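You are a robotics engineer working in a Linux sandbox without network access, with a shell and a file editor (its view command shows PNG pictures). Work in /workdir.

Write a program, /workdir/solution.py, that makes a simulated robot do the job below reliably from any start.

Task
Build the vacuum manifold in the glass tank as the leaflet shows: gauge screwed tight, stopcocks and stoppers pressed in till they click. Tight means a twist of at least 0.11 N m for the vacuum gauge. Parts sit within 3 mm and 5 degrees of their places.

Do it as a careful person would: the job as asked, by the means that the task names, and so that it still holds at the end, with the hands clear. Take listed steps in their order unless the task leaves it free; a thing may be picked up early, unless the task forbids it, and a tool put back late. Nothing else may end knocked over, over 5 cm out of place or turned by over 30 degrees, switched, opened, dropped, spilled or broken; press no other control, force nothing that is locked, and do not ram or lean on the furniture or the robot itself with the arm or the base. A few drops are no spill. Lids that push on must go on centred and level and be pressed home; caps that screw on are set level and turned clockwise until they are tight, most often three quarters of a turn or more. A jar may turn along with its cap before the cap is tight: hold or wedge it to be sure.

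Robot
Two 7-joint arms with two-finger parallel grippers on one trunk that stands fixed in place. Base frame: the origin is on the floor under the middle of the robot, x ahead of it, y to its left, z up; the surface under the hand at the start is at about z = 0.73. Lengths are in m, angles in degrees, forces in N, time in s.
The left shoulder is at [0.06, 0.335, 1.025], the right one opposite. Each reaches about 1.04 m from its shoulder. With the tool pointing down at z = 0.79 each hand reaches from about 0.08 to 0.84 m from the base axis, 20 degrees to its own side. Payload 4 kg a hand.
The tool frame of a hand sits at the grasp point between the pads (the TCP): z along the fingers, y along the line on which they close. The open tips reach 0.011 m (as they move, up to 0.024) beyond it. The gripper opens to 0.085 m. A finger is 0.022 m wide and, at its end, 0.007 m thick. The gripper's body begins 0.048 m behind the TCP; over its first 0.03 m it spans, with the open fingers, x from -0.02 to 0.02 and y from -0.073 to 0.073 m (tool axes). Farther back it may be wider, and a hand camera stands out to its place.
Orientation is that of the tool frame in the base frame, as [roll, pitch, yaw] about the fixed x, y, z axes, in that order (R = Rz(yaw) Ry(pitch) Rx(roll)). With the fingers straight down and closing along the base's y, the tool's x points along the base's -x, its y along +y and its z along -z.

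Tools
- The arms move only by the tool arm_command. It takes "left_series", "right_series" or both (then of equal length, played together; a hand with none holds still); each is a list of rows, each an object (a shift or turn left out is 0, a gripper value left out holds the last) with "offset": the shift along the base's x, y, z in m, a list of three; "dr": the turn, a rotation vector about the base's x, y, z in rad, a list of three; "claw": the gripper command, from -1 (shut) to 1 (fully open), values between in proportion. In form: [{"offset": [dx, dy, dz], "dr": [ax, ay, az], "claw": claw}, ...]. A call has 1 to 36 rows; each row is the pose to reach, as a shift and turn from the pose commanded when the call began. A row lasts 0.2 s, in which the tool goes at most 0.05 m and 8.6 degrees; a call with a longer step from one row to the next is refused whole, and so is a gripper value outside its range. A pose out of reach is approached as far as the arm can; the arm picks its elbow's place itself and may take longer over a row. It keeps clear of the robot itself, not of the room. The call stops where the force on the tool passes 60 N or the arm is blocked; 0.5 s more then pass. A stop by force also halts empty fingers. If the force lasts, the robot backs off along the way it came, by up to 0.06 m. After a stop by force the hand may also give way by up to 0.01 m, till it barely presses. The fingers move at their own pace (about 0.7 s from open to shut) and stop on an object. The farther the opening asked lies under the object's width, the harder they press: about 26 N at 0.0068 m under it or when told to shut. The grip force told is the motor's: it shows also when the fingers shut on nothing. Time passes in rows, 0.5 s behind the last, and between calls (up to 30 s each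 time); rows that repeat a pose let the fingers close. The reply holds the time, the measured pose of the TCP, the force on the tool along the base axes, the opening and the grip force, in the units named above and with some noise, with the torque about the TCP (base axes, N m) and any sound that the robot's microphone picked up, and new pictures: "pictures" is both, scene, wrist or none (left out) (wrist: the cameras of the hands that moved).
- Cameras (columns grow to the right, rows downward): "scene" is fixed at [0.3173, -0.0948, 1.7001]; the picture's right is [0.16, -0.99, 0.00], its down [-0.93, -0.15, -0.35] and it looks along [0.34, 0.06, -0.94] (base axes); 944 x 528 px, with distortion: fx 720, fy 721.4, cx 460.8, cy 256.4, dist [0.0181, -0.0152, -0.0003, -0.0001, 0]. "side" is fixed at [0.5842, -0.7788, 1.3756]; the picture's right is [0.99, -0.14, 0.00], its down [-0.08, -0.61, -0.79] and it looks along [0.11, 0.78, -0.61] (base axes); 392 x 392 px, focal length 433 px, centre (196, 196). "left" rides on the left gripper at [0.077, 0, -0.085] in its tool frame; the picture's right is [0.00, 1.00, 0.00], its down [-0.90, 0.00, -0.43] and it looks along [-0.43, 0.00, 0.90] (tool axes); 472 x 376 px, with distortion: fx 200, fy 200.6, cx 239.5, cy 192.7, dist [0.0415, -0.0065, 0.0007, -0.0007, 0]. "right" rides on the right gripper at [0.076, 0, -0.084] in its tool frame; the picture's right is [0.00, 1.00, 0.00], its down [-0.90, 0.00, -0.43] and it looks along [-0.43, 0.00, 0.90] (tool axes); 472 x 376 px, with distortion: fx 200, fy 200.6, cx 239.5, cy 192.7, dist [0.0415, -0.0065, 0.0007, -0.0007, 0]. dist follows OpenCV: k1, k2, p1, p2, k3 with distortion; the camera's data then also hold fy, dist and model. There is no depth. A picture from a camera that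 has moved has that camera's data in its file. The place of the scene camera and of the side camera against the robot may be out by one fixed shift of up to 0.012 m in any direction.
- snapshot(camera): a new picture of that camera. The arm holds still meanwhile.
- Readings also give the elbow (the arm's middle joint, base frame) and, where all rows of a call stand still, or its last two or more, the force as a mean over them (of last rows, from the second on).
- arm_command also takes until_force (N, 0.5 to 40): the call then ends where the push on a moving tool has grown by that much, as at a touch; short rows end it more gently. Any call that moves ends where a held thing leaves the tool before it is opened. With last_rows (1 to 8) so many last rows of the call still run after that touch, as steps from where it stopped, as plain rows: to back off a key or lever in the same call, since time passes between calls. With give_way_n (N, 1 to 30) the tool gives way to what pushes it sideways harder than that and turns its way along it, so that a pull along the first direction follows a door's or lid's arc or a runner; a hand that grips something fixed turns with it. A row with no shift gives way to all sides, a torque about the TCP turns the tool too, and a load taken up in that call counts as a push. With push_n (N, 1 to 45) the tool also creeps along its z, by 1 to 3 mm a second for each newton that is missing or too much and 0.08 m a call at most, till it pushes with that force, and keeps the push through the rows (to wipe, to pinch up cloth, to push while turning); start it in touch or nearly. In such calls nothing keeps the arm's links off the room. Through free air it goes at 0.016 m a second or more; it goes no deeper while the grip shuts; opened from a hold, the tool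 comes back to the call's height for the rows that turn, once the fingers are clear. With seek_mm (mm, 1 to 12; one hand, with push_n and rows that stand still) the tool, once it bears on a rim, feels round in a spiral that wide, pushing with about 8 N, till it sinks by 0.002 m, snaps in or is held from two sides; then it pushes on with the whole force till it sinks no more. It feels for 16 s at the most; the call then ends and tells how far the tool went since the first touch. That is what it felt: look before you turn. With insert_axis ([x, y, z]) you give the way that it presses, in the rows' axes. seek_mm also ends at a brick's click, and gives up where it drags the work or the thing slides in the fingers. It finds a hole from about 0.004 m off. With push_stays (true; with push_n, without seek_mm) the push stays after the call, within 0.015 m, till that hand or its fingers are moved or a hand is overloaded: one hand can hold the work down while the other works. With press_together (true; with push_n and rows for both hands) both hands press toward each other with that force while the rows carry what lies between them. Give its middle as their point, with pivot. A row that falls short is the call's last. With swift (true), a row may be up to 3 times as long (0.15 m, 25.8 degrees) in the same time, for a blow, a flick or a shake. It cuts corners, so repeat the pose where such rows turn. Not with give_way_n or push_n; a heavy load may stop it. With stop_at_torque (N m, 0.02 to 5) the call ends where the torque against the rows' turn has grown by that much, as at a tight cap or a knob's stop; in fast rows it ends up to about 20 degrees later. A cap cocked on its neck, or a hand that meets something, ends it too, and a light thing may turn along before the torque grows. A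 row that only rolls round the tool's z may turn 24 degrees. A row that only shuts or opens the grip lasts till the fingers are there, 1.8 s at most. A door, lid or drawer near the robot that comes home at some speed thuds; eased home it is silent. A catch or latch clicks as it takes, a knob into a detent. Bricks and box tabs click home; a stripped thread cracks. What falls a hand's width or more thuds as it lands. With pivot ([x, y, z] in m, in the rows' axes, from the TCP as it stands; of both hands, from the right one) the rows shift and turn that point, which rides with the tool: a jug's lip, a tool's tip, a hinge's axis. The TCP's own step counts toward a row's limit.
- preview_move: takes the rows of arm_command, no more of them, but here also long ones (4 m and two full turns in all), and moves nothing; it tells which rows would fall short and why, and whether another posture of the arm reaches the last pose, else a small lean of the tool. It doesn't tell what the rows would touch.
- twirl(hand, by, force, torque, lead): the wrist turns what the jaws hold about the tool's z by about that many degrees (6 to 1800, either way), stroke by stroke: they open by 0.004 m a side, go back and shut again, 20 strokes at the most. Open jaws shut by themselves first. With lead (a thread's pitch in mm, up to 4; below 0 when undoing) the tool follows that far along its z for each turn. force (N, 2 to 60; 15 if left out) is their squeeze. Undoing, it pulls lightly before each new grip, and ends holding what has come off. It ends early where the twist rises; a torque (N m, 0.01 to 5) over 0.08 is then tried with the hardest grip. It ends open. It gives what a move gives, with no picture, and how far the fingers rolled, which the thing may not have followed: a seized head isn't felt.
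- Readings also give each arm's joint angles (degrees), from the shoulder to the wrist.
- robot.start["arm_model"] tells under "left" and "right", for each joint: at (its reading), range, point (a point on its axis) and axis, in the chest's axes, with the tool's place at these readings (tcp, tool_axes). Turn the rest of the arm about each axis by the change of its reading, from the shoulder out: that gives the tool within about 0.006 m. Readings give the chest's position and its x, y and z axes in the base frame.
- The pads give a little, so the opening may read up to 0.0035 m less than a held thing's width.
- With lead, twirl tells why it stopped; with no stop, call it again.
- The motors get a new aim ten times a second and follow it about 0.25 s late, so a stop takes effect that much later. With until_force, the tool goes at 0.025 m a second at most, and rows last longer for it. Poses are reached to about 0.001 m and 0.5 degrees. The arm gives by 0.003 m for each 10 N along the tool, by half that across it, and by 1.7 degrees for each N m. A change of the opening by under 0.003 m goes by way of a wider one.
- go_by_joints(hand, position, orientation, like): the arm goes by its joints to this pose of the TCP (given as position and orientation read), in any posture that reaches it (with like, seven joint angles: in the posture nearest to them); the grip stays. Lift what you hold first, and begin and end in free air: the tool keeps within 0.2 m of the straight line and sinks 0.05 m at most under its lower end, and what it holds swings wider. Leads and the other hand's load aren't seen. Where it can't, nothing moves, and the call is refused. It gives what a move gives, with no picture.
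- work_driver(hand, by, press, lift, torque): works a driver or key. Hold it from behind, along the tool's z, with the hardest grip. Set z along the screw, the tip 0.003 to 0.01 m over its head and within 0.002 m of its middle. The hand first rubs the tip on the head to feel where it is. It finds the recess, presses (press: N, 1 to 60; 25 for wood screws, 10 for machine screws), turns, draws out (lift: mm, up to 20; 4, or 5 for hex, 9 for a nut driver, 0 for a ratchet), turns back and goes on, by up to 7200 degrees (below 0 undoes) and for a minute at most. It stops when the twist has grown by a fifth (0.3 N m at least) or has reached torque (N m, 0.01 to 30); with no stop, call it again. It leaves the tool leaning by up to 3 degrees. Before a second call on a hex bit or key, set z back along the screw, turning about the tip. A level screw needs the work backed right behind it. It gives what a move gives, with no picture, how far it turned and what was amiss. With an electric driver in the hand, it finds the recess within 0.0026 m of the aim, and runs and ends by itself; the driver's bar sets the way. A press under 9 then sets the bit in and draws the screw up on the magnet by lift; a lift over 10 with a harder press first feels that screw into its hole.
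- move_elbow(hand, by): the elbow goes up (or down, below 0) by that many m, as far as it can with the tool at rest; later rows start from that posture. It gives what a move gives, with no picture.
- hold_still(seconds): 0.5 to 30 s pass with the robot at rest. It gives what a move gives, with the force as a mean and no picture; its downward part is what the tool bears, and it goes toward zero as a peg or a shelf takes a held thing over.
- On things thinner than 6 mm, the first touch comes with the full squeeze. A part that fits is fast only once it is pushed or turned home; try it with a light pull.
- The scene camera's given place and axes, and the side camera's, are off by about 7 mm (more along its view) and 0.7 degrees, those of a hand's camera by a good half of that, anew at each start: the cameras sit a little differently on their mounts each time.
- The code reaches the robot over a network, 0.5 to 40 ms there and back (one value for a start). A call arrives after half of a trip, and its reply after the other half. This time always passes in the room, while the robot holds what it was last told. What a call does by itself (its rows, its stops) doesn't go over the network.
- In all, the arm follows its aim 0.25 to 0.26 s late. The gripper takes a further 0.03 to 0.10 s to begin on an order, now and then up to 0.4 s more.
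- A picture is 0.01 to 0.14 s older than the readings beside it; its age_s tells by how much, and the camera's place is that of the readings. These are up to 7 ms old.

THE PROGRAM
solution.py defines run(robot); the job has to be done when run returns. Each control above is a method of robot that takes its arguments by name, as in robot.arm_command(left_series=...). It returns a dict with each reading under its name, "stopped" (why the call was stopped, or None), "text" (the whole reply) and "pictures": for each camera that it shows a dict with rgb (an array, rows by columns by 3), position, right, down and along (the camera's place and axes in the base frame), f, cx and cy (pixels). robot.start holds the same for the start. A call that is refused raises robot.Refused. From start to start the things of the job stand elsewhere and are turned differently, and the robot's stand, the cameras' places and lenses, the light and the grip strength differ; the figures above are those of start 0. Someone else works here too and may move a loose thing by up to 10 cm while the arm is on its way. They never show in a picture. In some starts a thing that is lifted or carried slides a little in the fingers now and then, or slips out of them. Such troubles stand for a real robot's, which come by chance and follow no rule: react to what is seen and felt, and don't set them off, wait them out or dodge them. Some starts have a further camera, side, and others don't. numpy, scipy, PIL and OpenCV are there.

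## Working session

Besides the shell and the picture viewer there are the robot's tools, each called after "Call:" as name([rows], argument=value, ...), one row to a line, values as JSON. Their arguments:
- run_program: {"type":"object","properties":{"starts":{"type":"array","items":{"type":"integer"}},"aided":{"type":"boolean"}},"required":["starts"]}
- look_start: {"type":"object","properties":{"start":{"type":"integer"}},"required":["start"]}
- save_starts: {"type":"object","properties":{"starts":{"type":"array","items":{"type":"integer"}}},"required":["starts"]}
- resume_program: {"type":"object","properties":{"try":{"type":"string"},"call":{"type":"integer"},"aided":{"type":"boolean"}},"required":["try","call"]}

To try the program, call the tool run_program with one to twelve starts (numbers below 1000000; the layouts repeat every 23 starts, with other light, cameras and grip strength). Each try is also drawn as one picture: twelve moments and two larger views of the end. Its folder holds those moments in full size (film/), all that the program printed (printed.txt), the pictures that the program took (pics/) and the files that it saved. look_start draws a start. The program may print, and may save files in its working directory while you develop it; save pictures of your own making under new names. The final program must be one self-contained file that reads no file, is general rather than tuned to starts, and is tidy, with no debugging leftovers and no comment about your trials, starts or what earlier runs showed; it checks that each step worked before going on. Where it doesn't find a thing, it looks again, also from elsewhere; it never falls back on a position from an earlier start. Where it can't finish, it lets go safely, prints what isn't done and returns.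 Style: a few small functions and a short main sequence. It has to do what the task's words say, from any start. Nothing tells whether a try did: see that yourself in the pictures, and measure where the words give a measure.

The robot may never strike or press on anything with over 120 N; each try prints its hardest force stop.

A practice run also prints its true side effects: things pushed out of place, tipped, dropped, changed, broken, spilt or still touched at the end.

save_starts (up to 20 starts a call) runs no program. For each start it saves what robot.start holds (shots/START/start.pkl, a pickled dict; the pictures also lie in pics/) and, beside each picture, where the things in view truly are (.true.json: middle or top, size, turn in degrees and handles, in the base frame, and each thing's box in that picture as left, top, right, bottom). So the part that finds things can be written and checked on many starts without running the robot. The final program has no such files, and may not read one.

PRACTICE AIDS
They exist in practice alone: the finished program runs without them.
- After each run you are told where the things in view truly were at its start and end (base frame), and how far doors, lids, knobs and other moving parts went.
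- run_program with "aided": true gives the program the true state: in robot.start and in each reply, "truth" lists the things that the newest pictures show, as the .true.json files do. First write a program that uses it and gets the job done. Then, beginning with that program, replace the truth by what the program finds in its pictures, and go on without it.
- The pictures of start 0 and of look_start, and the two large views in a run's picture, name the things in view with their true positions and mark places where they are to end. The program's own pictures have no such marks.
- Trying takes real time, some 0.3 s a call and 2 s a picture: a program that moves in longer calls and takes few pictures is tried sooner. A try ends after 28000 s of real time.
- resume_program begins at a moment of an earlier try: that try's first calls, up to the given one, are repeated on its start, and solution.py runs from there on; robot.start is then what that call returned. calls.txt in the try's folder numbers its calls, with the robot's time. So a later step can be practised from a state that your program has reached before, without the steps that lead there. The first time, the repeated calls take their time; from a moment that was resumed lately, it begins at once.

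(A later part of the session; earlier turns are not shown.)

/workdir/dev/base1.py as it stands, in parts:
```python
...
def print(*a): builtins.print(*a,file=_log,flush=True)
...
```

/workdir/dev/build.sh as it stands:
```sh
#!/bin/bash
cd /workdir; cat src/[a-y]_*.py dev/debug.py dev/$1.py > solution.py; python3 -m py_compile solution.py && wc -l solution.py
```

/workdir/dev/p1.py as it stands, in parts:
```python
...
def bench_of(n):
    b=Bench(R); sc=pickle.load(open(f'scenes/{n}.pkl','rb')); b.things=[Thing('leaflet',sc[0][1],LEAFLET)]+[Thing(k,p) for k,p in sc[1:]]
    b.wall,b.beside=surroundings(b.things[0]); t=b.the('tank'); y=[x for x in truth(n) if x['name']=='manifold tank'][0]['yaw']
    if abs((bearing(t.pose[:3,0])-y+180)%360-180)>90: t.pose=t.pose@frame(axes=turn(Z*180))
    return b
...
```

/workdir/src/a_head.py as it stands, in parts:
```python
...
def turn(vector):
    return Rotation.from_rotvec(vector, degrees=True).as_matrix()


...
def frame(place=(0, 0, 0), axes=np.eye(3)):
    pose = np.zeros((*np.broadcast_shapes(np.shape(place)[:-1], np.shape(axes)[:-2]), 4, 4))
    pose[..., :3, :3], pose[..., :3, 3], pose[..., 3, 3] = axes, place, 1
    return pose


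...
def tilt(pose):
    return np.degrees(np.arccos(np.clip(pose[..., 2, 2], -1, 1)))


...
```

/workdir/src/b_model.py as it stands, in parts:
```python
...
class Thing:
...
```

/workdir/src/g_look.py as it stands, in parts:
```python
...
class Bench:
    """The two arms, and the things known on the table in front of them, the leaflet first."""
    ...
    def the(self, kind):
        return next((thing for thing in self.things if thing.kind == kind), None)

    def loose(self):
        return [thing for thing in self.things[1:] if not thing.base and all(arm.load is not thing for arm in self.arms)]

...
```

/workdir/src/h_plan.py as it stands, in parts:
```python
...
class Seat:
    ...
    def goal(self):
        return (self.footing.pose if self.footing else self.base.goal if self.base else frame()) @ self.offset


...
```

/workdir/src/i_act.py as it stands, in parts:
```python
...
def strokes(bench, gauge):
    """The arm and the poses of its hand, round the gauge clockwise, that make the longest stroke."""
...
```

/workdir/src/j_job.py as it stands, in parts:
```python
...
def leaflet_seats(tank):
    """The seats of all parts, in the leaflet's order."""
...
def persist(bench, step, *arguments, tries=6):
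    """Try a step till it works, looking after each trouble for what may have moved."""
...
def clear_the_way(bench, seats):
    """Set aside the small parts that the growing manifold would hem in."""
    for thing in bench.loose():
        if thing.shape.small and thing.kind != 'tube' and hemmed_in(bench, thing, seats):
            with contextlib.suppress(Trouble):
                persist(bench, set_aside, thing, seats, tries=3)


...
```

```bash
cd /workdir; cat dev/p1.py dev/p2.py dev/lib.py dev/two.sh dev/det.sh dev/t17.py; ls dev/scenes; cat src/g_look.py
```

```text
from lib import *
class R:
    start=pickle.load(open('/workdir/shots/6/start.pkl','rb'))
def bench_of(n):
    b=Bench(R); sc=pickle.load(open(f'scenes/{n}.pkl','rb')); b.things=[Thing('leaflet',sc[0][1],LEAFLET)]+[Thing(k,p) for k,p in sc[1:]]
    b.wall,b.beside=surroundings(b.things[0]); t=b.the('tank'); y=[x for x in truth(n) if x['name']=='manifold tank'][0]['yaw']
    if abs((bearing(t.pose[:3,0])-y+180)%360-180)>90: t.pose=t.pose@frame(axes=turn(Z*180))
    return b
def seats_of(tank):
    rack=Seat('rack',tank,frame(Z*4),92); gasket=Seat('gasket',tank,frame(Z*90),6); cover=Seat('cover',gasket,frame(Z*6),5)
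    cocks=[Seat('stopcock',cover,frame((x,0,9)),9) for x in PORTS]; carts=[Seat(k,c,frame(Z*23),10) for k,c in zip(CARTRIDGES,cocks)]
    return [rack,*[Seat('tube',rack,frame((x,0,4)),42,12) for x in PORTS],gasket,cover,Seat('gauge',cover,frame(Z*10),8),*cocks,*carts,*[Seat('stopper',c,frame(Z*63),7) for c in carts]]
def show(m,t):
    if m is None: return f'{t.kind[:3]+t.kind[-2:]}:NONE{np.int_(t.middle[:2])}/{tilt(t.pose):.0f}'
    return f"{t.kind[:3]+t.kind[-2:]}:{m.arm.hand[0]}{m.cost:.0f}/{180-tilt(m.grasp):.0f}"
if __name__=='__main__':
  for n in map(int,sys.argv[1:]):
    b=bench_of(n); t0=time.time(); out=[]; used=[]
    for seat in seats_of(b.the('tank')):
        ts=[t for t in b.things if t.kind==seat.kind and t not in used]
        if not ts: out.append('missing'); b.things.append(Thing(seat.kind,seat.goal)); used.append(b.things[-1]); continue
        t=ts[0]; m=next(Planner(b,t).moves(seat,0),None); out.append(show(m,t)); t.pose=seat.goal; seat.thing=t; used.append(t)
    print(n,f'{time.time()-t0:.0f}s',*out,flush=True)
from p1 import *
import lib
def mock_carry(b,t,m):
    t.pose=m.seat.goal@m.spin
    if m.seat.base is not None and getattr(m.seat.base,'thing',m.seat.base) in b.built: m.seat.thing=t; t.pose=m.seat.goal; b.built.append(t)
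out=[]
def mlog(*a):
    if a[0]=='MOVE':
        k=a[1]; rest=a[-1]
        if rest!='seat' or a[5]>7.5: out.append(f"{k[:3]+k[-2:]}{np.int_(a[2][:2])}{'/%d'%a[3] if a[3] else ''}:{a[4][0]}{a[5]:.0f}/{a[7]}"+('' if rest=='seat' else f">{(rest[0] or 'table')[:5]}{rest[2] or ''}"))
lib.carry=mock_carry; lib.log=mlog; lib.feasible=lambda *a:True; lib.screw_in=lambda b,g:out.append('screw%s%d/%d'%((lambda a,p:(a.hand[0],len(p),180-tilt(p[0])))(*strokes(b,g))))
Bench.survey=lambda s:None; Bench.inspect=lambda s,t:None
for n in map(int,sys.argv[1:]):
    b=bench_of(n); b.built=[b.the('tank')]; t0=time.time(); out.clear()
    if n==19: b.things.append(Thing('stopcock',frame((727,121,737.5),turn(Z*12)@turn(Y*-88)@turn(Z*0))))
    try: build(b)
    except Trouble as e: out.append(str(e))
    print(n,f'{time.time()-t0:.0f}s',*out,flush=True)
import pickle,glob,json,time,sys,os
import numpy as np,cv2
for f in sorted(glob.glob('/workdir/src/[a-y]_*.py')): exec(compile(open(f).read(),f,'exec'))
np.set_printoptions(precision=2,suppress=True,linewidth=200)
NAME={'manifold tank':'tank','collecting rack':'rack','tank gasket':'gasket','manifold cover':'cover','collecting tube':'tube','vacuum gauge':'gauge','stopcock':'stopcock','cartridge stopper':'stopper'}
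def truth(n):
    out={}
    for f in sorted(glob.glob(f'/workdir/shots/{n%23}/pics/*.true.json')):
        for t in json.load(open(f))['things']: out[(t['name'],tuple(t['centre']))]=t
    return list(out.values())
def tthing(t):
    k=NAME.get(t['name'],t['name'].split()[0]); R=turn(Z*t['yaw'])
    return Thing(k,frame(np.array(t['centre'])*1000-R@(SHAPES[k].middle-Y*2.7*(k=='stopcock')),R))
def load(run,tags=('survey',)):
    shots,log=pickle.load(open(f'/workdir/runs/{run}/shots.pkl','rb'))
    mk=lambda p,m:View(p['cam'],p,frame(np.array(p['state'][p['cam']+'_position'])*1000,Rotation.from_euler('xyz',p['state'][p['cam']+'_orientation'],degrees=True).as_matrix()),p['state'][p['cam']+'_grip_width']*1000,m)
    V=[mk(p,np.zeros(6)) for p in shots if p['tag']=='survey']
    mounts,cloud=calibrate(V)
    V=[mk(p,mounts[p['cam']]) for p in shots if p['tag']=='survey']
    return V,mounts,cloud,[(p,mk(p,mounts[p['cam']])) for p in shots if p['tag']!='survey' and p['cam'] in HANDS]
def draw(view,things,box=None,s=3,others=None,gamma=1):
    im=view.rgb[...,::-1]
    x0,y0,x1,y1=box or (0,0,472,376)
    M=np.float32([[s,0,(0.5-x0)*s-0.5],[0,s,(0.5-y0)*s-0.5]])
    im=cv2.warpAffine(im,M,(int((x1-x0)*s),int((y1-y0)*s)),flags=cv2.INTER_CUBIC); im=(255*(im/255.)**gamma).astype(np.uint8)
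    for t in things:
        P=apply(t.pose,t.shape.outline(local(t.pose,view.eye))[0]); P=P[~hidden(view.eye,P,others or things)]
        for u in view.pixels(P)@M[:,:2].T+M[:,2]:
            if abs(u).max()<5000: cv2.circle(im,(int(round(u[0])),int(round(u[1]))),1 if s>2.5 else 0,(0,0,255),-1)
    return im
def crop(view,thing,size=300,pad=1.15,things=None,gamma=1,show=True):
    c=view.pixels(thing.middle); r=max(8,pad*thing.shape.radius*200/local(view.pose,thing.middle)[2])
    return cv2.resize(draw(view,[thing] if show else [],(c[0]-r,c[1]-r,c[0]+r,c[1]+r),size/2/r,things,gamma),(size,size))
def best_views(V,t,n):
    ok=[v for v in V if v.sees(v.pixels(apply(t.pose,t.shape.skin[::7]))).mean()>0.9]
    return sorted(ok,key=lambda v:norm(v.eye-t.middle))[:n]
def grid(ims,cols,out='/workdir/pics/a.png'):
    ims=list(ims)
    while len(ims)%cols: ims.append(ims[0]*0)
    cv2.imwrite(out,np.vstack([np.hstack(ims[i:i+cols]) for i in range(0,len(ims),cols)]))
CAM=frame((77, 0, -85), np.array([[0, 1, 0], [-0.9026, 0, -0.4306], [-0.4306, 0, 0.9026]]).T)
def pics_of(run):
    shots,extra=pickle.load(open(f'/workdir/runs/{run}/shots.pkl','rb')); out=[]
    for p in shots:
        h=p['cam']; p['rgb']=cv2.imdecode(p['rgb'],1); st=p['state']
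        if h+'_position' in st: out.append((h,p,frame(np.array(st[h+'_position'])*1000,Rotation.from_euler('xyz',st[h+'_orientation'],degrees=True).as_matrix()),st[h+'_grip_width']*1000))
        else: out.append((h,p,frame(np.array(p['position'])*1000,np.column_stack([p[k] for k in('right','down','along')]))@inv(CAM),85))
    return out,extra
def load2(run,n=None):
    P,extra=pics_of(run)
    V=[View(*p,np.zeros(6)) for p in P[:12]]; cloud=calibrate(V); mounts={v.hand:v.mount for v in V}
    V=[View(*p,mounts[p[0]]) for p in P[:n]]
    tone={h:usual_table_tone([v for v in V[:12] if v.hand==h]) for h in HANDS}
    for v in V: classify(v,tone[v.hand])
    return V,find_leaflet(V[:12],cloud)

_d=open('/workdir/dev/debug.py').read()
exec(_d[_d.index('class _P'):]); _calls=[0]
def log(*a): pass
def tdiff(t): return ''
def shots_of(run): return pickle.load(open(glob.glob(f'/workdir/runs/{run}*/shots.pkl')[0],'rb'))[0]
def view_of(p,b):
    p=dict(p); p['rgb']=cv2.imdecode(p['rgb'],1); h=p['cam']; s=p['state']; arm=b.arms[h=='right']
    tool=frame(np.array(s[h+'_position'])*1000,Rotation.from_euler('xyz',s[h+'_orientation'],degrees=True).as_matrix())
    v=View(h,p,tool,s[h+'_grip_width']*1000,arm.camera.mount); classify(v,arm.tone); return v
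cd /workdir/dev; S=$1; shift; L=("$@"); h=$(( (${#L[@]}+1)/2 )); export OMP_NUM_THREADS=1 OPENBLAS_NUM_THREADS=1
(python3 $S "${L[@]:0:$h}" > /tmp/a.txt 2>&1 &  python3 $S "${L[@]:$h}" > /tmp/b.txt 2>&1; wait); cat /tmp/a.txt /tmp/b.txt | sed 's/array//g; s/np.float64//g; s/\[ /[/g; s/  */ /g' | cut -c1-600
cd /workdir/dev; L=("$@"); h=$(( (${#L[@]}+1)/2 )); export OMP_NUM_THREADS=1 OPENBLAS_NUM_THREADS=1
(python3 t17.py "${L[@]:0:$h}" > /tmp/a.txt 2>&1 &  python3 t17.py "${L[@]:$h}" > /tmp/b.txt 2>&1; wait); cat /tmp/a.txt /tmp/b.txt | sed 's/array//g; s/np.float64//g' | cut -c1-420
from lib import *
from t12 import report
for run in sys.argv[1:]:
    run=os.path.basename(run); n=int(run.split('start')[1]); V,L=load2(run,22); t0=time.time()
    P=table_points(L,30); S=Search(V,P,[L]); found=S.find(PARTS); report(n,found,S)
    pickle.dump([(t.kind,t.pose) for t in [L]+found],open(f'/workdir/dev/scenes/{n%23}.pkl','wb'))
    pickle.dump([(t.kind,t.e,t.l,tilt(t.pose),t in found,not any(overlap(t,f) for f in found),abs(local(table_frame(L),t.middle)[0])>345,t.middle) for t in S.all],open(f'/tmp/cand{n%23}.pkl','wb'))
0.pkl
1.pkl
10.pkl
11.pkl
12.pkl
13.pkl
14.pkl
15.pkl
16.pkl
17.pkl
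18.pkl
19.pkl
2.pkl
20.pkl
21.pkl
22.pkl
3.pkl
4.pkl
5.pkl
6.pkl
7.pkl
8.pkl
9.pkl

# ---------------------------------------------------------------- looking round

OUTLOOKS = [((480, 230, 950), (0, 0, 0), 30), ((560, 40, 930), (20, 0, 0), 45), ((590, 100, 945), (22, -12, 0), 120),
            ((610, 50, 945), (36, 0, 0), 215), ((520, 130, 930), (10, 0, 0), 215), ((560, 100, 940), (20, 15, 0), 290)]
PARTS = ['tank', 'rack', 'gasket', 'cover', 'tube stand', 'parts stand', 'gauge', *CARTRIDGES,
         *['tube', 'stopcock', 'stopper'] * 4]
OVERHEAD = TABLE + 85


class Bench:
    """The two arms, and the things known on the table in front of them, the leaflet first."""

    def __init__(self, robot):
        self.arms = [Arm(robot, hand) for hand in HANDS]
        self.things, self.confirmed, self.wall, self.beside = [], set(), TABLE, TABLE

    def the(self, kind):
        return next((thing for thing in self.things if thing.kind == kind), None)

    def loose(self):
        return [thing for thing in self.things[1:] if not thing.base and all(arm.load is not thing for arm in self.arms)]

    def others(self, *things):
        return [thing for thing in self.things if thing not in things]

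    def riders(self, thing):
        """The parts that have been fitted to a thing, and those fitted to them."""
        return [rider for part in self.things if part.base is thing for rider in (part, *self.riders(part))]

    def move(self, thing, pose):
        for rider in self.riders(thing):
            rider.pose = pose @ inv(thing.pose) @ rider.pose
        thing.pose = pose

    def missing(self):
        return list((Counter(PARTS) - Counter(thing.kind for thing in self.things)).elements())

    def relief(self, arm, floor=OVERHEAD):
        """What this arm has to pass over, with room for unknown things up to the floor."""
        hands = [other.body() for other in self.arms if other is not arm]
        return Relief(self.others(arm.load) + hands, np.maximum(self.beside, floor))

    def travel(self, arm, goal, opening=None):
        """Take the hand to the goal; the other hand makes way."""
        self.park(*[other for other in self.arms if other is not arm])
        arm.go(arm.route(goal, self.relief(arm)), opening=opening)

    def park(self, arm):
        if not arm.parked:
            goal = arm.stance(np.array([330, 460 * arm.side, 1010]), 0 * Z, np.clip(165 - arm.joints[6], 60, 200))
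            arm.follow(arm.route(goal, self.relief(arm)))
            if not arm.load:
                arm.tidy_posture()
            arm.parked = True

    def first_look(self):
        """Views of the table from a few fixed, high poses; they tell how the cameras sit and where the leaflet is."""
        views = []
        for arm in self.arms:
            for place, lean, twist in OUTLOOKS:
                mirror = np.array([1, arm.side, 1])
                self.travel(arm, arm.stance(place * mirror, lean * mirror, twist))
                views.append(arm.picture())
            arm.camera, arm.tone = views[-1], usual_table_tone(views[-len(OUTLOOKS):])
            for view in views[-len(OUTLOOKS):]:
                classify(view, arm.tone)
        self.things = [find_leaflet(views, calibrate(views))]
        self.wall, self.beside = surroundings(self.things[0])
        return views

    def viewpoints(self, arm, aims, distance, relief):
        """Poses of the hand, clear of everything, from which its camera has one of the aims in the middle."""
        leans = np.r_[[(0, 0)], lattice((22, 45), (-70, -35, 0, 35, 70))]
        aim, lean, twist = lattice(range(len(aims)), range(len(leans)), (30, 80, 130, 180, 230, 290)).T
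        lean = heading(bearing(aims[aim] - arm.shoulder) + leans[lean, 1]) * leans[lean, :1]
        sight = apply(arm.camera.on_hand, np.array([0, -0.2, 0.98]) * distance)
        poses = arm.stance(aims[aim], lean, twist) @ frame(-sight)
        rise = relief.depth(apply(poses, arm.outline()[::2])) + 15
        poses = shifted(poses, Z * np.maximum(rise, 0)[:, None])
        return poses[(arm.strain(poses) < 1) & (rise < 120)]

    def next_view(self, arms, points, need, earlier, distance, floor):
        """The arm and the pose whose view best adds to what the earlier ones show of the points."""
        some = np.random.default_rng(len(earlier)).choice(len(points), 10, p=need ** 2 / np.sum(need ** 2))
        aims = np.r_[[need @ points / need.sum()], points[some] if np.ptp(points, axis=0).max() > distance else points[:0]]
        eyes, options = np.array([view.eye for view in earlier] + [1e4 * Z]), []
        for arm in arms:
            poses = self.viewpoints(arm, aims, distance, self.relief(arm, floor))
            cameras = poses @ arm.camera.on_hand
            fresh = ramp(norm(cameras[:, None, :3, 3] - eyes).min(1), 0, distance / 2)
            shift, turning = gap(arm.pose, poses) if len(poses) else (poses[:, 0], poses[:, 0])
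            ease = 1 / (1 + norm(shift) / 2000 + norm(turning) / 700 + arm.strain(poses) / 10 + arm.parked / 4)
            gains = np.minimum(arm.camera.worth(points, distance, cameras) * fresh[:, None], need) * ease[:, None]
            blocks = self.things + [other.body() for other in self.arms if other is not arm and not other.parked]
            options += [(gains[i, ~hidden(cameras[i, :3, 3], points, blocks)].sum(), arm, poses[i])
                        for i in np.argsort(-gains.sum(1))[:30]]
        for gain, arm, pose in sorted(options, key=lambda option: -option[0])[:8]:
            if gain > 0.02 * len(points) and arm.manages(arm.route(pose, self.relief(arm))):
                return arm, pose
        return None, None

    def look_over(self, points, want, distance, floor=OVERHEAD, views=()):
        """Add views, from about this distance, till each point has been seen from as many sides as wanted."""
        views, arms = list(views), [arm for arm in self.arms if not arm.load]
        for _ in range(24):
            seen = sum(view.worth(points, distance) * ~hidden(view.eye, points, self.things) for view in views)
            need = np.clip(want - seen + np.zeros(len(points)), 0, 1)
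            arm, pose = self.next_view(arms, points, need, views, distance, floor) if need.mean() > 0.03 else (None, None)
            if not arm:
                break
            self.travel(arm, pose)
            views.append(arm.view())
        return views

    def find(self, views, points, small, doubted=()):
        """Find the doubted things and the missing ones, either the small or the large, round the points."""
        stale = [thing for thing in doubted if thing.shape.small == small]
        wanted = [kind for kind in self.missing() if SHAPES[kind].small == small] + [thing.kind for thing in stale]
        known = self.others(*[t for thing in doubted if thing.shape.small >= small for t in (thing, *self.riders(thing))])
        for new in Search(views, points, known).find(wanted) if wanted else ():
            if new.kind == 'tank':
                face_front(new, views)
            old = min((t for t in stale if t.kind == new.kind), key=lambda t: norm(t.middle - new.middle), default=None)
            log('   found', new.kind, new.middle, round(tilt(new.pose)), round(new.score, 2), old and gap(old.pose, new.pose)[0], tdiff(new))
            if old:
                stale.remove(old)
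                if norm(old.middle - new.middle) < 3:
                    self.confirmed.add(old)
                old.score = new.score
                self.move(old, new.pose)
            else:
                self.things.append(new)
        self.things = self.others(*[thing for thing in stale if not self.riders(thing)])

    def search(self, points, doubted, want, distance):
        """Look over the points afresh and find there the doubted things and whatever else is missing."""
        views = self.look_over(points, want, distance)
        for small in (False, True):
            self.find(views, points, small, doubted)

    def inspect(self, thing):
        """Look at a thing from nearby and settle anew what it is and how it lies."""
        self.search(thing.skin[::len(thing.skin) // 40] + Z, [thing], 1.3 if thing.shape.small else 0.8, 180)

    def look_for(self, doubted=()):
        """Find things that are no longer where they were, and any other that is missing."""
        for thing in doubted:
            if thing in self.things:
                around = thing.middle * [1, 1, 0] + lattice(spread(-110, 110, 20), spread(-110, 110, 20), [TABLE + 20])
                upon = [t for t in self.loose() if t.shape.small and norm(t.middle - thing.middle) < thing.shape.radius]
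                self.search(around, list({thing, *upon}), 1.7, 220)
        for distance in (260, 190):
            if self.missing():
                self.search(table_points(self.things[0], 30), [t for t in self.loose() if t.score < 0.5], 2, distance)

    def survey(self):
        views = self.first_look()
        points = table_points(self.things[0], 30)
        views = self.look_over(points, 3, 300, OVERHEAD + 35, views)
        for small in (False, True):
            self.find(views, points, small)
            refine(views, [thing for thing in self.loose() if thing.score > 0.5])
        log('mounts', *[arm.camera.mount for arm in self.arms])
        for thing in self.loose():
            if thing.kind != 'tube' and (thing.score < 0.55 or tilt(thing.pose) > 3):
                self.inspect(thing)
        self.look_for()

    def showing(self, thing, views):
        points, others = apply(thing.pose, thing.shape.edges[::3, 0]), self.others(thing)
        return [view for view in views if view.shows(points, others).mean() > 0.4]

    def refit(self, thing, views):
        """The thing where the views show it, with how clearly they do; not a number if they cannot tell."""
        seen, views = Thing(thing.kind, thing.pose), self.showing(thing, views)
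        seen.score = np.nan
        if views:
            starts = [(shifted(thing.pose, way), slack_of(thing)) for way in (0 * Z, *3.5 * heading(np.arange(0, 360, 60)))]
            seen = best_fit(thing, starts, views, self.others(thing))
        seen.exact = follow_lever(seen, views)
        return seen

    def check(self, arm, place, focus):
        """Take a picture, refit the load and the thing in focus to it, and see that the things round the place
        are still there."""
        view, doubted = arm.view(), []
        if arm.load:
            arm.watch_load(view)
        for thing in self.things[1:]:
            near = thing in self.loose() and thing.kind != 'tube' and norm((thing.middle - place)[:2]) < 110 + thing.shape.radius
            if thing is focus or near:
                seen = self.refit(thing, [view])
                if thing is focus or seen.score < 0.4: log('   seen', '*' * (thing is focus), thing.kind, round(seen.score, 2), 'was', round(thing.score, 2), gap(thing.pose, seen.pose)[0], round(gap(thing.pose, seen.pose)[1][2], 1), tdiff(seen))
                if seen.score < (0.35 if thing is focus else 0.2):
                    doubted += [self.the('tank') if thing.base else thing] * (thing not in self.confirmed)
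                    self.confirmed |= {thing} if thing.base else set()
                elif thing is focus and seen.score > 0:
                    self.move(thing, seen.pose)
        if doubted:
            raise Trouble(f'the {doubted[0].kind} was not where it had been', *doubted)
```

```bash
cd /workdir/dev; cat > p2.py <<'E'
from p1 import *
import lib
out=[]
def mock_carry(b,t,m):
    t.pose=m.seat.goal@m.spin
    if m.seat.final: m.seat.thing=t; t.pose=m.seat.goal; t.base=m.seat.footing
def mlog(*a):
    if a[0]=='MOVE':
        k=a[1]; rest=a[-1]
        if rest!='seat' or a[5]>7.5: out.append(f"{k[:3]+k[-2:]}{np.int_(a[2][:2])}{'/%d'%a[3] if a[3] else ''}:{a[4][0]}{a[5]:.0f}/{a[7]}"+('' if rest=='seat' else f">{(rest[0] or 'table')[:5]}{rest[2] or ''}"))
    if a[0]=='TROUBLE': out.append('!'+str(a[1]))
lib.carry=mock_carry; lib.log=mlog; lib.feasible=lambda *a:True; lib.screw_in=lambda b,g:out.append('screw%s%d/%d'%((lambda a,p:(a.hand[0],len(p),180-tilt(p[0])))(*strokes(b,g))))
Bench.look_for=lambda s,d=():None; Bench.inspect=lambda s,t:None
def scene(n):
    b=bench_of(n)
    if n==19: b.things.append(Thing('stopcock',frame((727,121,737.5),turn(Z*12)@turn(Y*-88)@turn(Z*0))))
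    return b
if __name__=='__main__':
  for n in map(int,sys.argv[1:]):
    b=scene(n); t0=time.time(); out.clear(); seats=leaflet_seats(b.the('tank'))
    try:
        clear_the_way(b,seats); out.append('|')
        for seat in seats:
            try: persist(b,fill,seat,seats,tries=1)
            except Trouble as e:
                t=[t for t in b.loose() if t.kind==seat.kind]
                if t: t=t[0]
                else: t=Thing(seat.kind,seat.goal); b.things.append(t)
                t.pose=seat.goal; t.base=seat.footing; seat.thing=t
    except Trouble as e: out.append(str(e))
    print(n,f'{time.time()-t0:.0f}s',*out,flush=True)
E
time bash two.sh p2.py 0 1 2 3 4 5 6 7 8 9 10 11
```

```text
0 46s | tubbe[640 145]:l16/0>table tubbe[640 253]:l8/0 tubbe[640 181]:l9/8 !there is no way to take the gauge to its place stock[736 -90]:r8/8 stock[904 -283]:r17/35>parts
1 23s | tubbe[725 407]:l8/0 tubbe[732 299]:l9/0 screwl39/0 stock[754 -202]:l10/35 stock[665 0]:l11/0 stock[804 148]:l14/16 stoer[633 -219]:l11/16 stoer[812 -53]:r10/16
2 24s stock[750 3]:r14/16>parts | tubbe[645 301]:l9/0 tubbe[650 193]:l8/8 screwl39/0 stock[763 -309]:r8/0 stock[817 -214]:r8/16
3 36s | tubbe[536 166]:l9/0 tubbe[511 192]:l11/8 tubbe[461 244]:l8/0 tubbe[486 218]:l8/0 cover[716 -194]:l10/16 screwl39/0 stock[744 -122]:r14/8>table stock[807 46]:l19/16>table stock[854 17]:r23/35>table stoer[723 -291]:r12/16
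4 29s stoer[794 176]:l12/8>table stock[796 -2]:r16/25>parts | tubbe[717 282]:l12/8 tubbe[722 317]:l8/0 tubbe[729 352]:l9/8 screwl21/8 stock[511 -218]:r12/35 stock[675 -159]:r9/16 stock[869 -234]:r10/25 stoer[509 -172]:r8/16
5 52s stoer[797 47]:l16/25>table | tubbe[723 284]:l8/0 tubbe[722 176]:r15/35 tubbe[722 248]:l10/8 tubbe[722 212]:l10/8 gaset[553 26]:l8/0 screwl18/15 stock[689 -179]:r13/0>parts stock[690 -179]:l9/25 stock[643 -230]:r8/16 stock[864 -242]:r15/25>parts yelow[796 361]/90:l19/90>table90 yelow[519 0]/90:r9/55 stoer[623 63]:r8/16 stoer[723 -112]:r19/35
6 29s | tubbe[654 311]:l8/8 tubbe[652 239]:l8/0 screwl39/0 stoer[812 -240]:r8/16
7 38s | tubbe[668 300]:l13/16 tubbe[669 264]:l9/8 gauge[578 2]/89:l11/90>table90 screwl18/8 stock[454 -203]:l11/8 stoer[823 -261]:r9/16 stoer[788 -217]:r9/16 stoer[515 -88]/91:r16/35>table
8 25s stoer[740 -20]:r8/8>table | screwl39/0
9 25s | tubbe[650 306]:l10/0 tubbe[650 270]:l10/0 screwl39/0 stock[627 -319]:r9/16 stoer[843 -230]:r9/16 stoer[721 -287]:r12/8>table
10 23s | tubbe[656 367]:l8/0 gaset[520 73]:l10/0 screwl39/0 stock[584 -235]:r8/16 stoer[769 -168]:r8/16 stoer[755 -30]:l8/16
11 24s | tubbe[642 249]:l8/8 tubbe[640 285]:l8/0 screwl39/0 stoer[792 -247]:r8/8 stoer[754 100]:l10/16
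real	3m31.051s
user	5m51.938s
sys	0m19.248s
```

```bash
cd /workdir/dev; time bash two.sh p2.py 12 13 14 15 16 17 18 19 20 21 22; cd ..; bash dev/build.sh m2
```

```text
12 33s stock[733 23]:l8/8>parts | tubbe[651 270]:l8/0 screwr39/0 stock[730 -87]:r11/8>parts stoer[639 -288]:r10/16
13 23s | tubbe[661 323]:l9/0 screwr39/0 stock[824 -269]:r8/16
14 30s purle[750 5]:r8/16>parts | tubbe[665 166]:r12/16 tubbe[666 238]:l8/0 tubbe[666 202]:l10/8 screwr38/0 stock[660 -365]:r8/8 stock[777 -262]:r8/8 !there is no way to take the stopcock to its place stoer[750 -44]:r11/8
15 28s stoer[753 74]:l8/8>table stock[751 128]:l13/8>parts | tubbe[651 283]:l8/0 screwl39/0 stock[640 -94]:l8/8
16 26s stoer[749 -9]:r15/16>table | tubbe[627 229]:l12/8 screwl39/0
17 27s stoer[738 5]:l8/8>table | tubbe[651 306]:l11/8 tubbe[651 234]:l8/0 tubbe[651 198]:l8/0 screwl39/0
18 47s stock[749 -44]:r12/8>parts stoer[754 88]:l8/8>table | tubbe[644 270]:l12/16 tubbe[667 202]:l8/8 screwl22/8 stoer[509 11]/90:r20/90>table90 stoer[533 -76]/90:r16/35
19 69s stock[732 -16]:r9/8>parts | tubbe[650 306]:l8/8 tubbe[651 234]:l8/0 gauge[555 -8]:r6/0>parts screwl39/0 !there is no way to move the purple aside yelow[750 77]:l10/8>tube !there is no way to take the purple to its place
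20 33s stoer[796 -33]:r15/16>table | tubbe[482 157]:l8/0 tubbe[533 106]:r10/8 tubbe[456 182]:r8/0 screwr38/0 stock[916 -213]:r19/35>parts stock[767 -143]:r8/8 stock[950 -82]:r30/45>parts stoer[789 -217]:r9/16
21 29s | screwl38/0 stock[689 -206]:r8/8 !there is no way to take the stopper to its place
22 28s | tubbe[533 104]:r9/0 tubbe[481 155]:r8/0 screwr39/0 stock[479 -117]:l9/16 stock[791 -9]:r17/25>parts stock[926 -92]:r16/35 stoer[748 24]:r10/16
1907 solution.py
real	3m27.601s
user	5m52.790s
sys	0m19.010s
```

Call:
run_program(starts=[1,3,8,9,12,16], aided=true)

```text
start 1: the program ran to its end; ended at 1094 s after 779 calls; force stops 0; side effects: none; picture: runs/032_start1/film.png
truly, at the start (base frame, m): manifold tank middle [0.686, 0.151, 0.778], turned -92.0 degrees; collecting rack middle [0.574, 0.334, 0.77], turned -95.0 degrees; tank gasket middle [0.569, 0.095, 0.735], turned -90.0 degrees; manifold cover middle [0.545, -0.13, 0.739], turned -81.0 degrees; collecting tube middle [0.726, 0.409, 0.771], turned -86.0 degrees; orange cartridge middle [0.488, 0.406, 0.765], turned 49.0 degrees; collecting tube middle [0.728, 0.373, 0.771], turned -86.0 degrees; green cartridge middle [0.661, 0.404, 0.765], turned -149.0 degrees; collecting tube middle [0.731, 0.337, 0.771], turned -86.0 degrees; purple cartridge middle [0.502, 0.256, 0.765], turned -135.0 degrees; collecting tube middle [0.733, 0.301, 0.771], turned -86.0 degrees; yellow cartridge middle [0.507, 0.354, 0.765], turned -130.0 degrees; vacuum gauge middle [0.871, -0.145, 0.75], turned 31.0 degrees; stopcock middle [0.803, 0.15, 0.746], turned -99.0 degrees; cartridge stopper middle [0.562, 0.079, 0.739], turned 23.0 degrees; stopcock middle [0.665, -0.002, 0.746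], turned -18.0 degrees
truly, at the end (base frame, m): manifold tank middle [0.686, 0.151, 0.778], turned -92.0 degrees; collecting rack middle [0.687, 0.15, 0.782], turned -92.0 degrees; tank gasket middle [0.569, 0.095, 0.735], turned -90.0 degrees; manifold cover middle [0.545, -0.13, 0.739], turned -81.0 degrees; collecting tube middle [0.724, 0.399, 0.771], turned -84.0 degrees; orange cartridge middle [0.488, 0.406, 0.765], turned 49.0 degrees; collecting tube middle [0.598, 0.324, 0.738], turned 5.0 degrees; green cartridge middle [0.661, 0.404, 0.765], turned -149.0 degrees; collecting tube middle [0.731, 0.328, 0.771], turned -76.0 degrees; purple cartridge middle [0.502, 0.256, 0.765], turned -135.0 degrees; collecting tube middle [0.735, 0.292, 0.771], turned -84.0 degrees; yellow cartridge middle [0.507, 0.354, 0.765], turned -130.0 degrees; vacuum gauge middle [0.871, -0.145, 0.75], turned 31.0 degrees; stopcock middle [0.803, 0.15, 0.746], turned -99.0 degrees; cartridge stopper middle [0.562, 0.079, 0.739], turned 23.0 degrees; stopcock middle [0.665, -0.002, 0.746], turned -18.0 degrees
Not finished: the tube did not go in. Not done: tube, tube, tube, tube, gasket, cover, gauge, stopcock, stopcock, stopcock, stopcock, orange, green, purple, yellow, stopper, stopper, stopper, stopper
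real 897

start 3: the program ran to its end; ended at 517 s after 310 calls; force stops 0; side effects: none; picture: runs/032_start3/film.png
truly, at the start (base frame, m): manifold tank middle [0.662, 0.069, 0.778], turned -52.0 degrees; collecting rack middle [0.403, 0.112, 0.77], turned 82.0 degrees; tank gasket middle [0.566, -0.011, 0.735], turned -39.0 degrees; manifold cover middle [0.718, -0.194, 0.739], turned -45.0 degrees; collecting tube middle [0.462, 0.245, 0.771], turned -46.0 degrees; orange cartridge middle [0.529, 0.337, 0.765], turned 175.0 degrees; collecting tube middle [0.487, 0.219, 0.771], turned -46.0 degrees; green cartridge middle [0.46, 0.326, 0.765], turned -144.0 degrees; collecting tube middle [0.512, 0.193, 0.771], turned -46.0 degrees; purple cartridge middle [0.595, 0.39, 0.765], turned 104.0 degrees; collecting tube middle [0.537, 0.167, 0.771], turned -46.0 degrees; yellow cartridge middle [0.669, 0.19, 0.765], turned 122.0 degrees; vacuum gauge middle [0.816, -0.183, 0.75], turned -136.0 degrees; stopcock middle [0.855, 0.02, 0.746], turned -153.0 degrees; cartridge stopper middle [0.542, -0.14, 0.739], turned 7.0 degrees; stopcock middle [0.51, -0.087, 0.746], turned -155.0 degrees
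truly, at the end (base frame, m): manifold tank middle [0.662, 0.068, 0.778], turned -52.0 degrees; collecting rack middle [0.663, 0.067, 0.782], turned -52.0 degrees; tank gasket middle [0.662, 0.069, 0.825], turned -52.0 degrees; manifold cover middle [0.662, 0.07, 0.835], turned -52.0 degrees; collecting tube middle [0.619, 0.125, 0.784], turned -55.0 degrees; orange cartridge middle [0.529, 0.337, 0.765], turned 175.0 degrees; collecting tube middle [0.639, 0.099, 0.783], turned 127.0 degrees; green cartridge middle [0.46, 0.326, 0.765], turned -144.0 degrees; collecting tube middle [0.708, 0.009, 0.783], turned -53.0 degrees; purple cartridge middle [0.595, 0.39, 0.765], turned 104.0 degrees; collecting tube middle [0.688, 0.035, 0.783], turned 81.0 degrees; yellow cartridge middle [0.669, 0.19, 0.765], turned 122.0 degrees; vacuum gauge middle [0.816, -0.183, 0.75], turned -136.0 degrees; stopcock middle [0.855, 0.02, 0.746], turned -153.0 degrees; cartridge stopper middle [0.542, -0.14, 0.739], turned 7.0 degrees; stopcock middle [0.51, -0.087, 0.746], turned -155.0 degrees
EXC * np.average(angles, weights=doubts ** -2)))
                                                                             ~~~~~~~^^~~~
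ValueError: Integers to negative integer powers are not allowed.

real 516

start 8: the program ran to its end; ended at 136 s after 70 calls; force stops 0; side effects: vm stopper1 is still touched; picture: runs/032_start8/film.png
truly, at the start (base frame, m): manifold tank middle [0.646, 0.044, 0.778], turned -89.0 degrees; collecting rack middle [0.527, 0.328, 0.77], turned 3.0 degrees; tank gasket middle [0.533, 0.026, 0.735], turned -87.0 degrees; manifold cover middle [0.508, -0.268, 0.739], turned 80.0 degrees; collecting tube middle [0.661, 0.299, 0.771], turned -91.0 degrees; orange cartridge middle [0.58, 0.23, 0.765], turned 157.0 degrees; collecting tube middle [0.66, 0.263, 0.771], turned -91.0 degrees; green cartridge middle [0.585, 0.273, 0.765], turned 85.0 degrees; collecting tube middle [0.66, 0.227, 0.771], turned -91.0 degrees; purple cartridge middle [0.877, 0.322, 0.765], turned 168.0 degrees; collecting tube middle [0.66, 0.191, 0.771], turned -91.0 degrees; yellow cartridge middle [0.71, 0.358, 0.765], turned -109.0 degrees; vacuum gauge middle [0.704, -0.164, 0.75], turned -70.0 degrees; stopcock middle [0.453, 0.078, 0.746], turned 34.0 degrees; cartridge stopper middle [0.471, -0.006, 0.739], turned 68.0 degrees; stopcock middle [0.454, -0.098, 0.746], turned -57.0 degrees
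truly, at the end (base frame, m): manifold tank middle [0.646, 0.044, 0.778], turned -89.0 degrees; collecting rack middle [0.527, 0.328, 0.77], turned 3.0 degrees; tank gasket middle [0.533, 0.026, 0.735], turned -87.0 degrees; manifold cover middle [0.508, -0.268, 0.739], turned 80.0 degrees; collecting tube middle [0.661, 0.299, 0.771], turned -91.0 degrees; orange cartridge middle [0.58, 0.23, 0.765], turned 157.0 degrees; collecting tube middle [0.66, 0.263, 0.771], turned -91.0 degrees; green cartridge middle [0.585, 0.273, 0.765], turned 85.0 degrees; collecting tube middle [0.66, 0.227, 0.771], turned -91.0 degrees; purple cartridge middle [0.877, 0.322, 0.765], turned 168.0 degrees; collecting tube middle [0.66, 0.191, 0.771], turned -91.0 degrees; yellow cartridge middle [0.71, 0.358, 0.765], turned -109.0 degrees; vacuum gauge middle [0.704, -0.164, 0.75], turned -70.0 degrees; stopcock middle [0.453, 0.078, 0.746], turned 34.0 degrees; cartridge stopper middle [0.471, -0.006, 0.739], turned 68.0 degrees; stopcock middle [0.454, -0.098, 0.746], turned -57.0 degrees
EXC * np.average(angles, weights=doubts ** -2)))
                                                                             ~~~~~~~^^~~~
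ValueError: Integers to negative integer powers are not allowed.

real 168

start 9: the program ran to its end; ended at 299 s after 196 calls; force stops 0; side effects: none; picture: runs/032_start9/film.png
truly, at the start (base frame, m): manifold tank middle [0.662, 0.028, 0.778], turned 70.0 degrees; collecting rack middle [0.486, 0.251, 0.77], turned -81.0 degrees; tank gasket middle [0.532, 0.043, 0.735], turned -90.0 degrees; manifold cover middle [0.52, -0.195, 0.739], turned -90.0 degrees; collecting tube middle [0.652, 0.306, 0.771], turned -90.0 degrees; orange cartridge middle [0.866, 0.324, 0.765], turned 76.0 degrees; collecting tube middle [0.652, 0.27, 0.771], turned -90.0 degrees; green cartridge middle [0.759, 0.199, 0.765], turned 73.0 degrees; collecting tube middle [0.652, 0.234, 0.771], turned -90.0 degrees; purple cartridge middle [0.577, 0.314, 0.765], turned -161.0 degrees; collecting tube middle [0.652, 0.198, 0.771], turned -90.0 degrees; yellow cartridge middle [0.758, 0.285, 0.765], turned -47.0 degrees; vacuum gauge middle [0.448, -0.059, 0.75], turned 85.0 degrees; stopcock middle [0.592, -0.126, 0.746], turned 52.0 degrees; cartridge stopper middle [0.533, 0.07, 0.739], turned 159.0 degrees; stopcock middle [0.46, -0.159, 0.746], turned -49.0 degrees
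truly, at the end (base frame, m): manifold tank middle [0.66, 0.028, 0.778], turned 69.0 degrees; collecting rack middle [0.66, 0.027, 0.782], turned -111.0 degrees; tank gasket middle [0.661, 0.028, 0.825], turned -111.0 degrees; manifold cover middle [0.52, -0.195, 0.739], turned -90.0 degrees; collecting tube middle [0.675, 0.065, 0.783], turned -52.0 degrees; orange cartridge middle [0.866, 0.324, 0.765], turned 76.0 degrees; collecting tube middle [0.645, -0.01, 0.783], turned -92.0 degrees; green cartridge middle [0.759, 0.199, 0.765], turned 73.0 degrees; collecting tube middle [0.634, -0.041, 0.783], turned -111.0 degrees; purple cartridge middle [0.577, 0.314, 0.765], turned -161.0 degrees; collecting tube middle [0.686, 0.095, 0.783], turned -111.0 degrees; yellow cartridge middle [0.758, 0.285, 0.765], turned -47.0 degrees; vacuum gauge middle [0.448, -0.059, 0.75], turned 85.0 degrees; stopcock middle [0.592, -0.126, 0.746], turned 52.0 degrees; cartridge stopper middle [0.533, 0.07, 0.739], turned 159.0 degrees; stopcock middle [0.46, -0.159, 0.746], turned -49.0 degrees
EXC * np.average(angles, weights=doubts ** -2)))
                                                                             ~~~~~~~^^~~~
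ValueError: Integers to negative integer powers are not allowed.

real 336

start 12: the program ran to its end; ended at 172 s after 98 calls; force stops 0; side effects: vm cock2 is still touched; picture: runs/032_start12/film.png
truly, at the start (base frame, m): manifold tank middle [0.633, 0.034, 0.778], turned 85.0 degrees; collecting rack middle [0.522, 0.273, 0.77], turned 91.0 degrees; tank gasket middle [0.52, 0.027, 0.735], turned -90.0 degrees; manifold cover middle [0.524, -0.256, 0.739], turned -59.0 degrees; collecting tube middle [0.652, 0.306, 0.771], turned -90.0 degrees; orange cartridge middle [0.588, 0.233, 0.765], turned 91.0 degrees; collecting tube middle [0.652, 0.27, 0.771], turned -90.0 degrees; green cartridge middle [0.835, 0.284, 0.765], turned 32.0 degrees; collecting tube middle [0.652, 0.234, 0.771], turned -90.0 degrees; purple cartridge middle [0.454, 0.278, 0.765], turned -41.0 degrees; collecting tube middle [0.652, 0.198, 0.771], turned -90.0 degrees; yellow cartridge middle [0.738, 0.148, 0.765], turned 12.0 degrees; vacuum gauge middle [0.841, -0.235, 0.75], turned -1.0 degrees; stopcock middle [0.728, -0.086, 0.746], turned -135.0 degrees; cartridge stopper middle [0.454, -0.043, 0.739], turned 119.0 degrees; stopcock middle [0.461, 0.027, 0.746], turned -167.0 degrees
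truly, at the end (base frame, m): manifold tank middle [0.615, 0.059, 0.778], turned 85.0 degrees; collecting rack middle [0.522, 0.273, 0.77], turned 91.0 degrees; tank gasket middle [0.52, 0.027, 0.735], turned -90.0 degrees; manifold cover middle [0.524, -0.256, 0.739], turned -59.0 degrees; collecting tube middle [0.652, 0.306, 0.771], turned -90.0 degrees; orange cartridge middle [0.588, 0.233, 0.765], turned 91.0 degrees; collecting tube middle [0.652, 0.27, 0.771], turned -90.0 degrees; green cartridge middle [0.835, 0.284, 0.765], turned 32.0 degrees; collecting tube middle [0.652, 0.234, 0.771], turned -90.0 degrees; purple cartridge middle [0.454, 0.278, 0.765], turned -41.0 degrees; collecting tube middle [0.652, 0.198, 0.771], turned -90.0 degrees; yellow cartridge middle [0.738, 0.148, 0.765], turned 12.0 degrees; vacuum gauge middle [0.841, -0.235, 0.75], turned -1.0 degrees; stopcock middle [0.728, -0.086, 0.746], turned -135.0 degrees; cartridge stopper middle [0.454, -0.043, 0.739], turned 119.0 degrees; stopcock middle [0.461, 0.027, 0.746], turned -167.0 degrees
EXC * np.average(angles, weights=doubts ** -2)))
                                                                             ~~~~~~~^^~~~
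ValueError: Integers to negative integer powers are not allowed.

real 201

start 16: the program ran to its end; ended at 133 s after 74 calls; force stops 0; side effects: vm stopper1 is still touched; picture: runs/032_start16/film.png
truly, at the start (base frame, m): manifold tank middle [0.661, 0.062, 0.778], turned -85.0 degrees; collecting rack middle [0.524, 0.287, 0.77], turned 81.0 degrees; tank gasket middle [0.538, 0.076, 0.735], turned -82.0 degrees; manifold cover middle [0.504, -0.154, 0.739], turned -95.0 degrees; collecting tube middle [0.637, 0.337, 0.771], turned -95.0 degrees; orange cartridge middle [0.757, 0.11, 0.765], turned 37.0 degrees; collecting tube middle [0.634, 0.301, 0.771], turned -95.0 degrees; green cartridge middle [0.763, 0.356, 0.765], turned 127.0 degrees; collecting tube middle [0.631, 0.265, 0.771], turned -95.0 degrees; purple cartridge middle [0.457, 0.328, 0.765], turned -98.0 degrees; collecting tube middle [0.628, 0.229, 0.771], turned -95.0 degrees; yellow cartridge middle [0.455, 0.145, 0.765], turned -75.0 degrees; vacuum gauge middle [0.855, -0.196, 0.75], turned 177.0 degrees; stopcock middle [0.584, -0.141, 0.746], turned 138.0 degrees; cartridge stopper middle [0.46, 0.019, 0.739], turned -93.0 degrees; stopcock middle [0.46, -0.019, 0.746], turned -63.0 degrees
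truly, at the end (base frame, m): manifold tank middle [0.661, 0.062, 0.778], turned -85.0 degrees; collecting rack middle [0.524, 0.287, 0.77], turned 81.0 degrees; tank gasket middle [0.538, 0.076, 0.735], turned -82.0 degrees; manifold cover middle [0.504, -0.154, 0.739], turned -95.0 degrees; collecting tube middle [0.637, 0.337, 0.771], turned -95.0 degrees; orange cartridge middle [0.757, 0.11, 0.765], turned 37.0 degrees; collecting tube middle [0.634, 0.301, 0.771], turned -95.0 degrees; green cartridge middle [0.763, 0.356, 0.765], turned 127.0 degrees; collecting tube middle [0.631, 0.265, 0.771], turned -95.0 degrees; purple cartridge middle [0.457, 0.328, 0.765], turned -98.0 degrees; collecting tube middle [0.628, 0.229, 0.771], turned -95.0 degrees; yellow cartridge middle [0.455, 0.145, 0.765], turned -75.0 degrees; vacuum gauge middle [0.855, -0.196, 0.75], turned 177.0 degrees; stopcock middle [0.584, -0.141, 0.746], turned 138.0 degrees; cartridge stopper middle [0.46, 0.019, 0.739], turned -93.0 degrees; stopcock middle [0.46, -0.019, 0.746], turned -63.0 degrees
EXC * np.average(angles, weights=doubts ** -2)))
                                                                             ~~~~~~~^^~~~
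ValueError: Integers to negative integer powers are not allowed.

real 178
```

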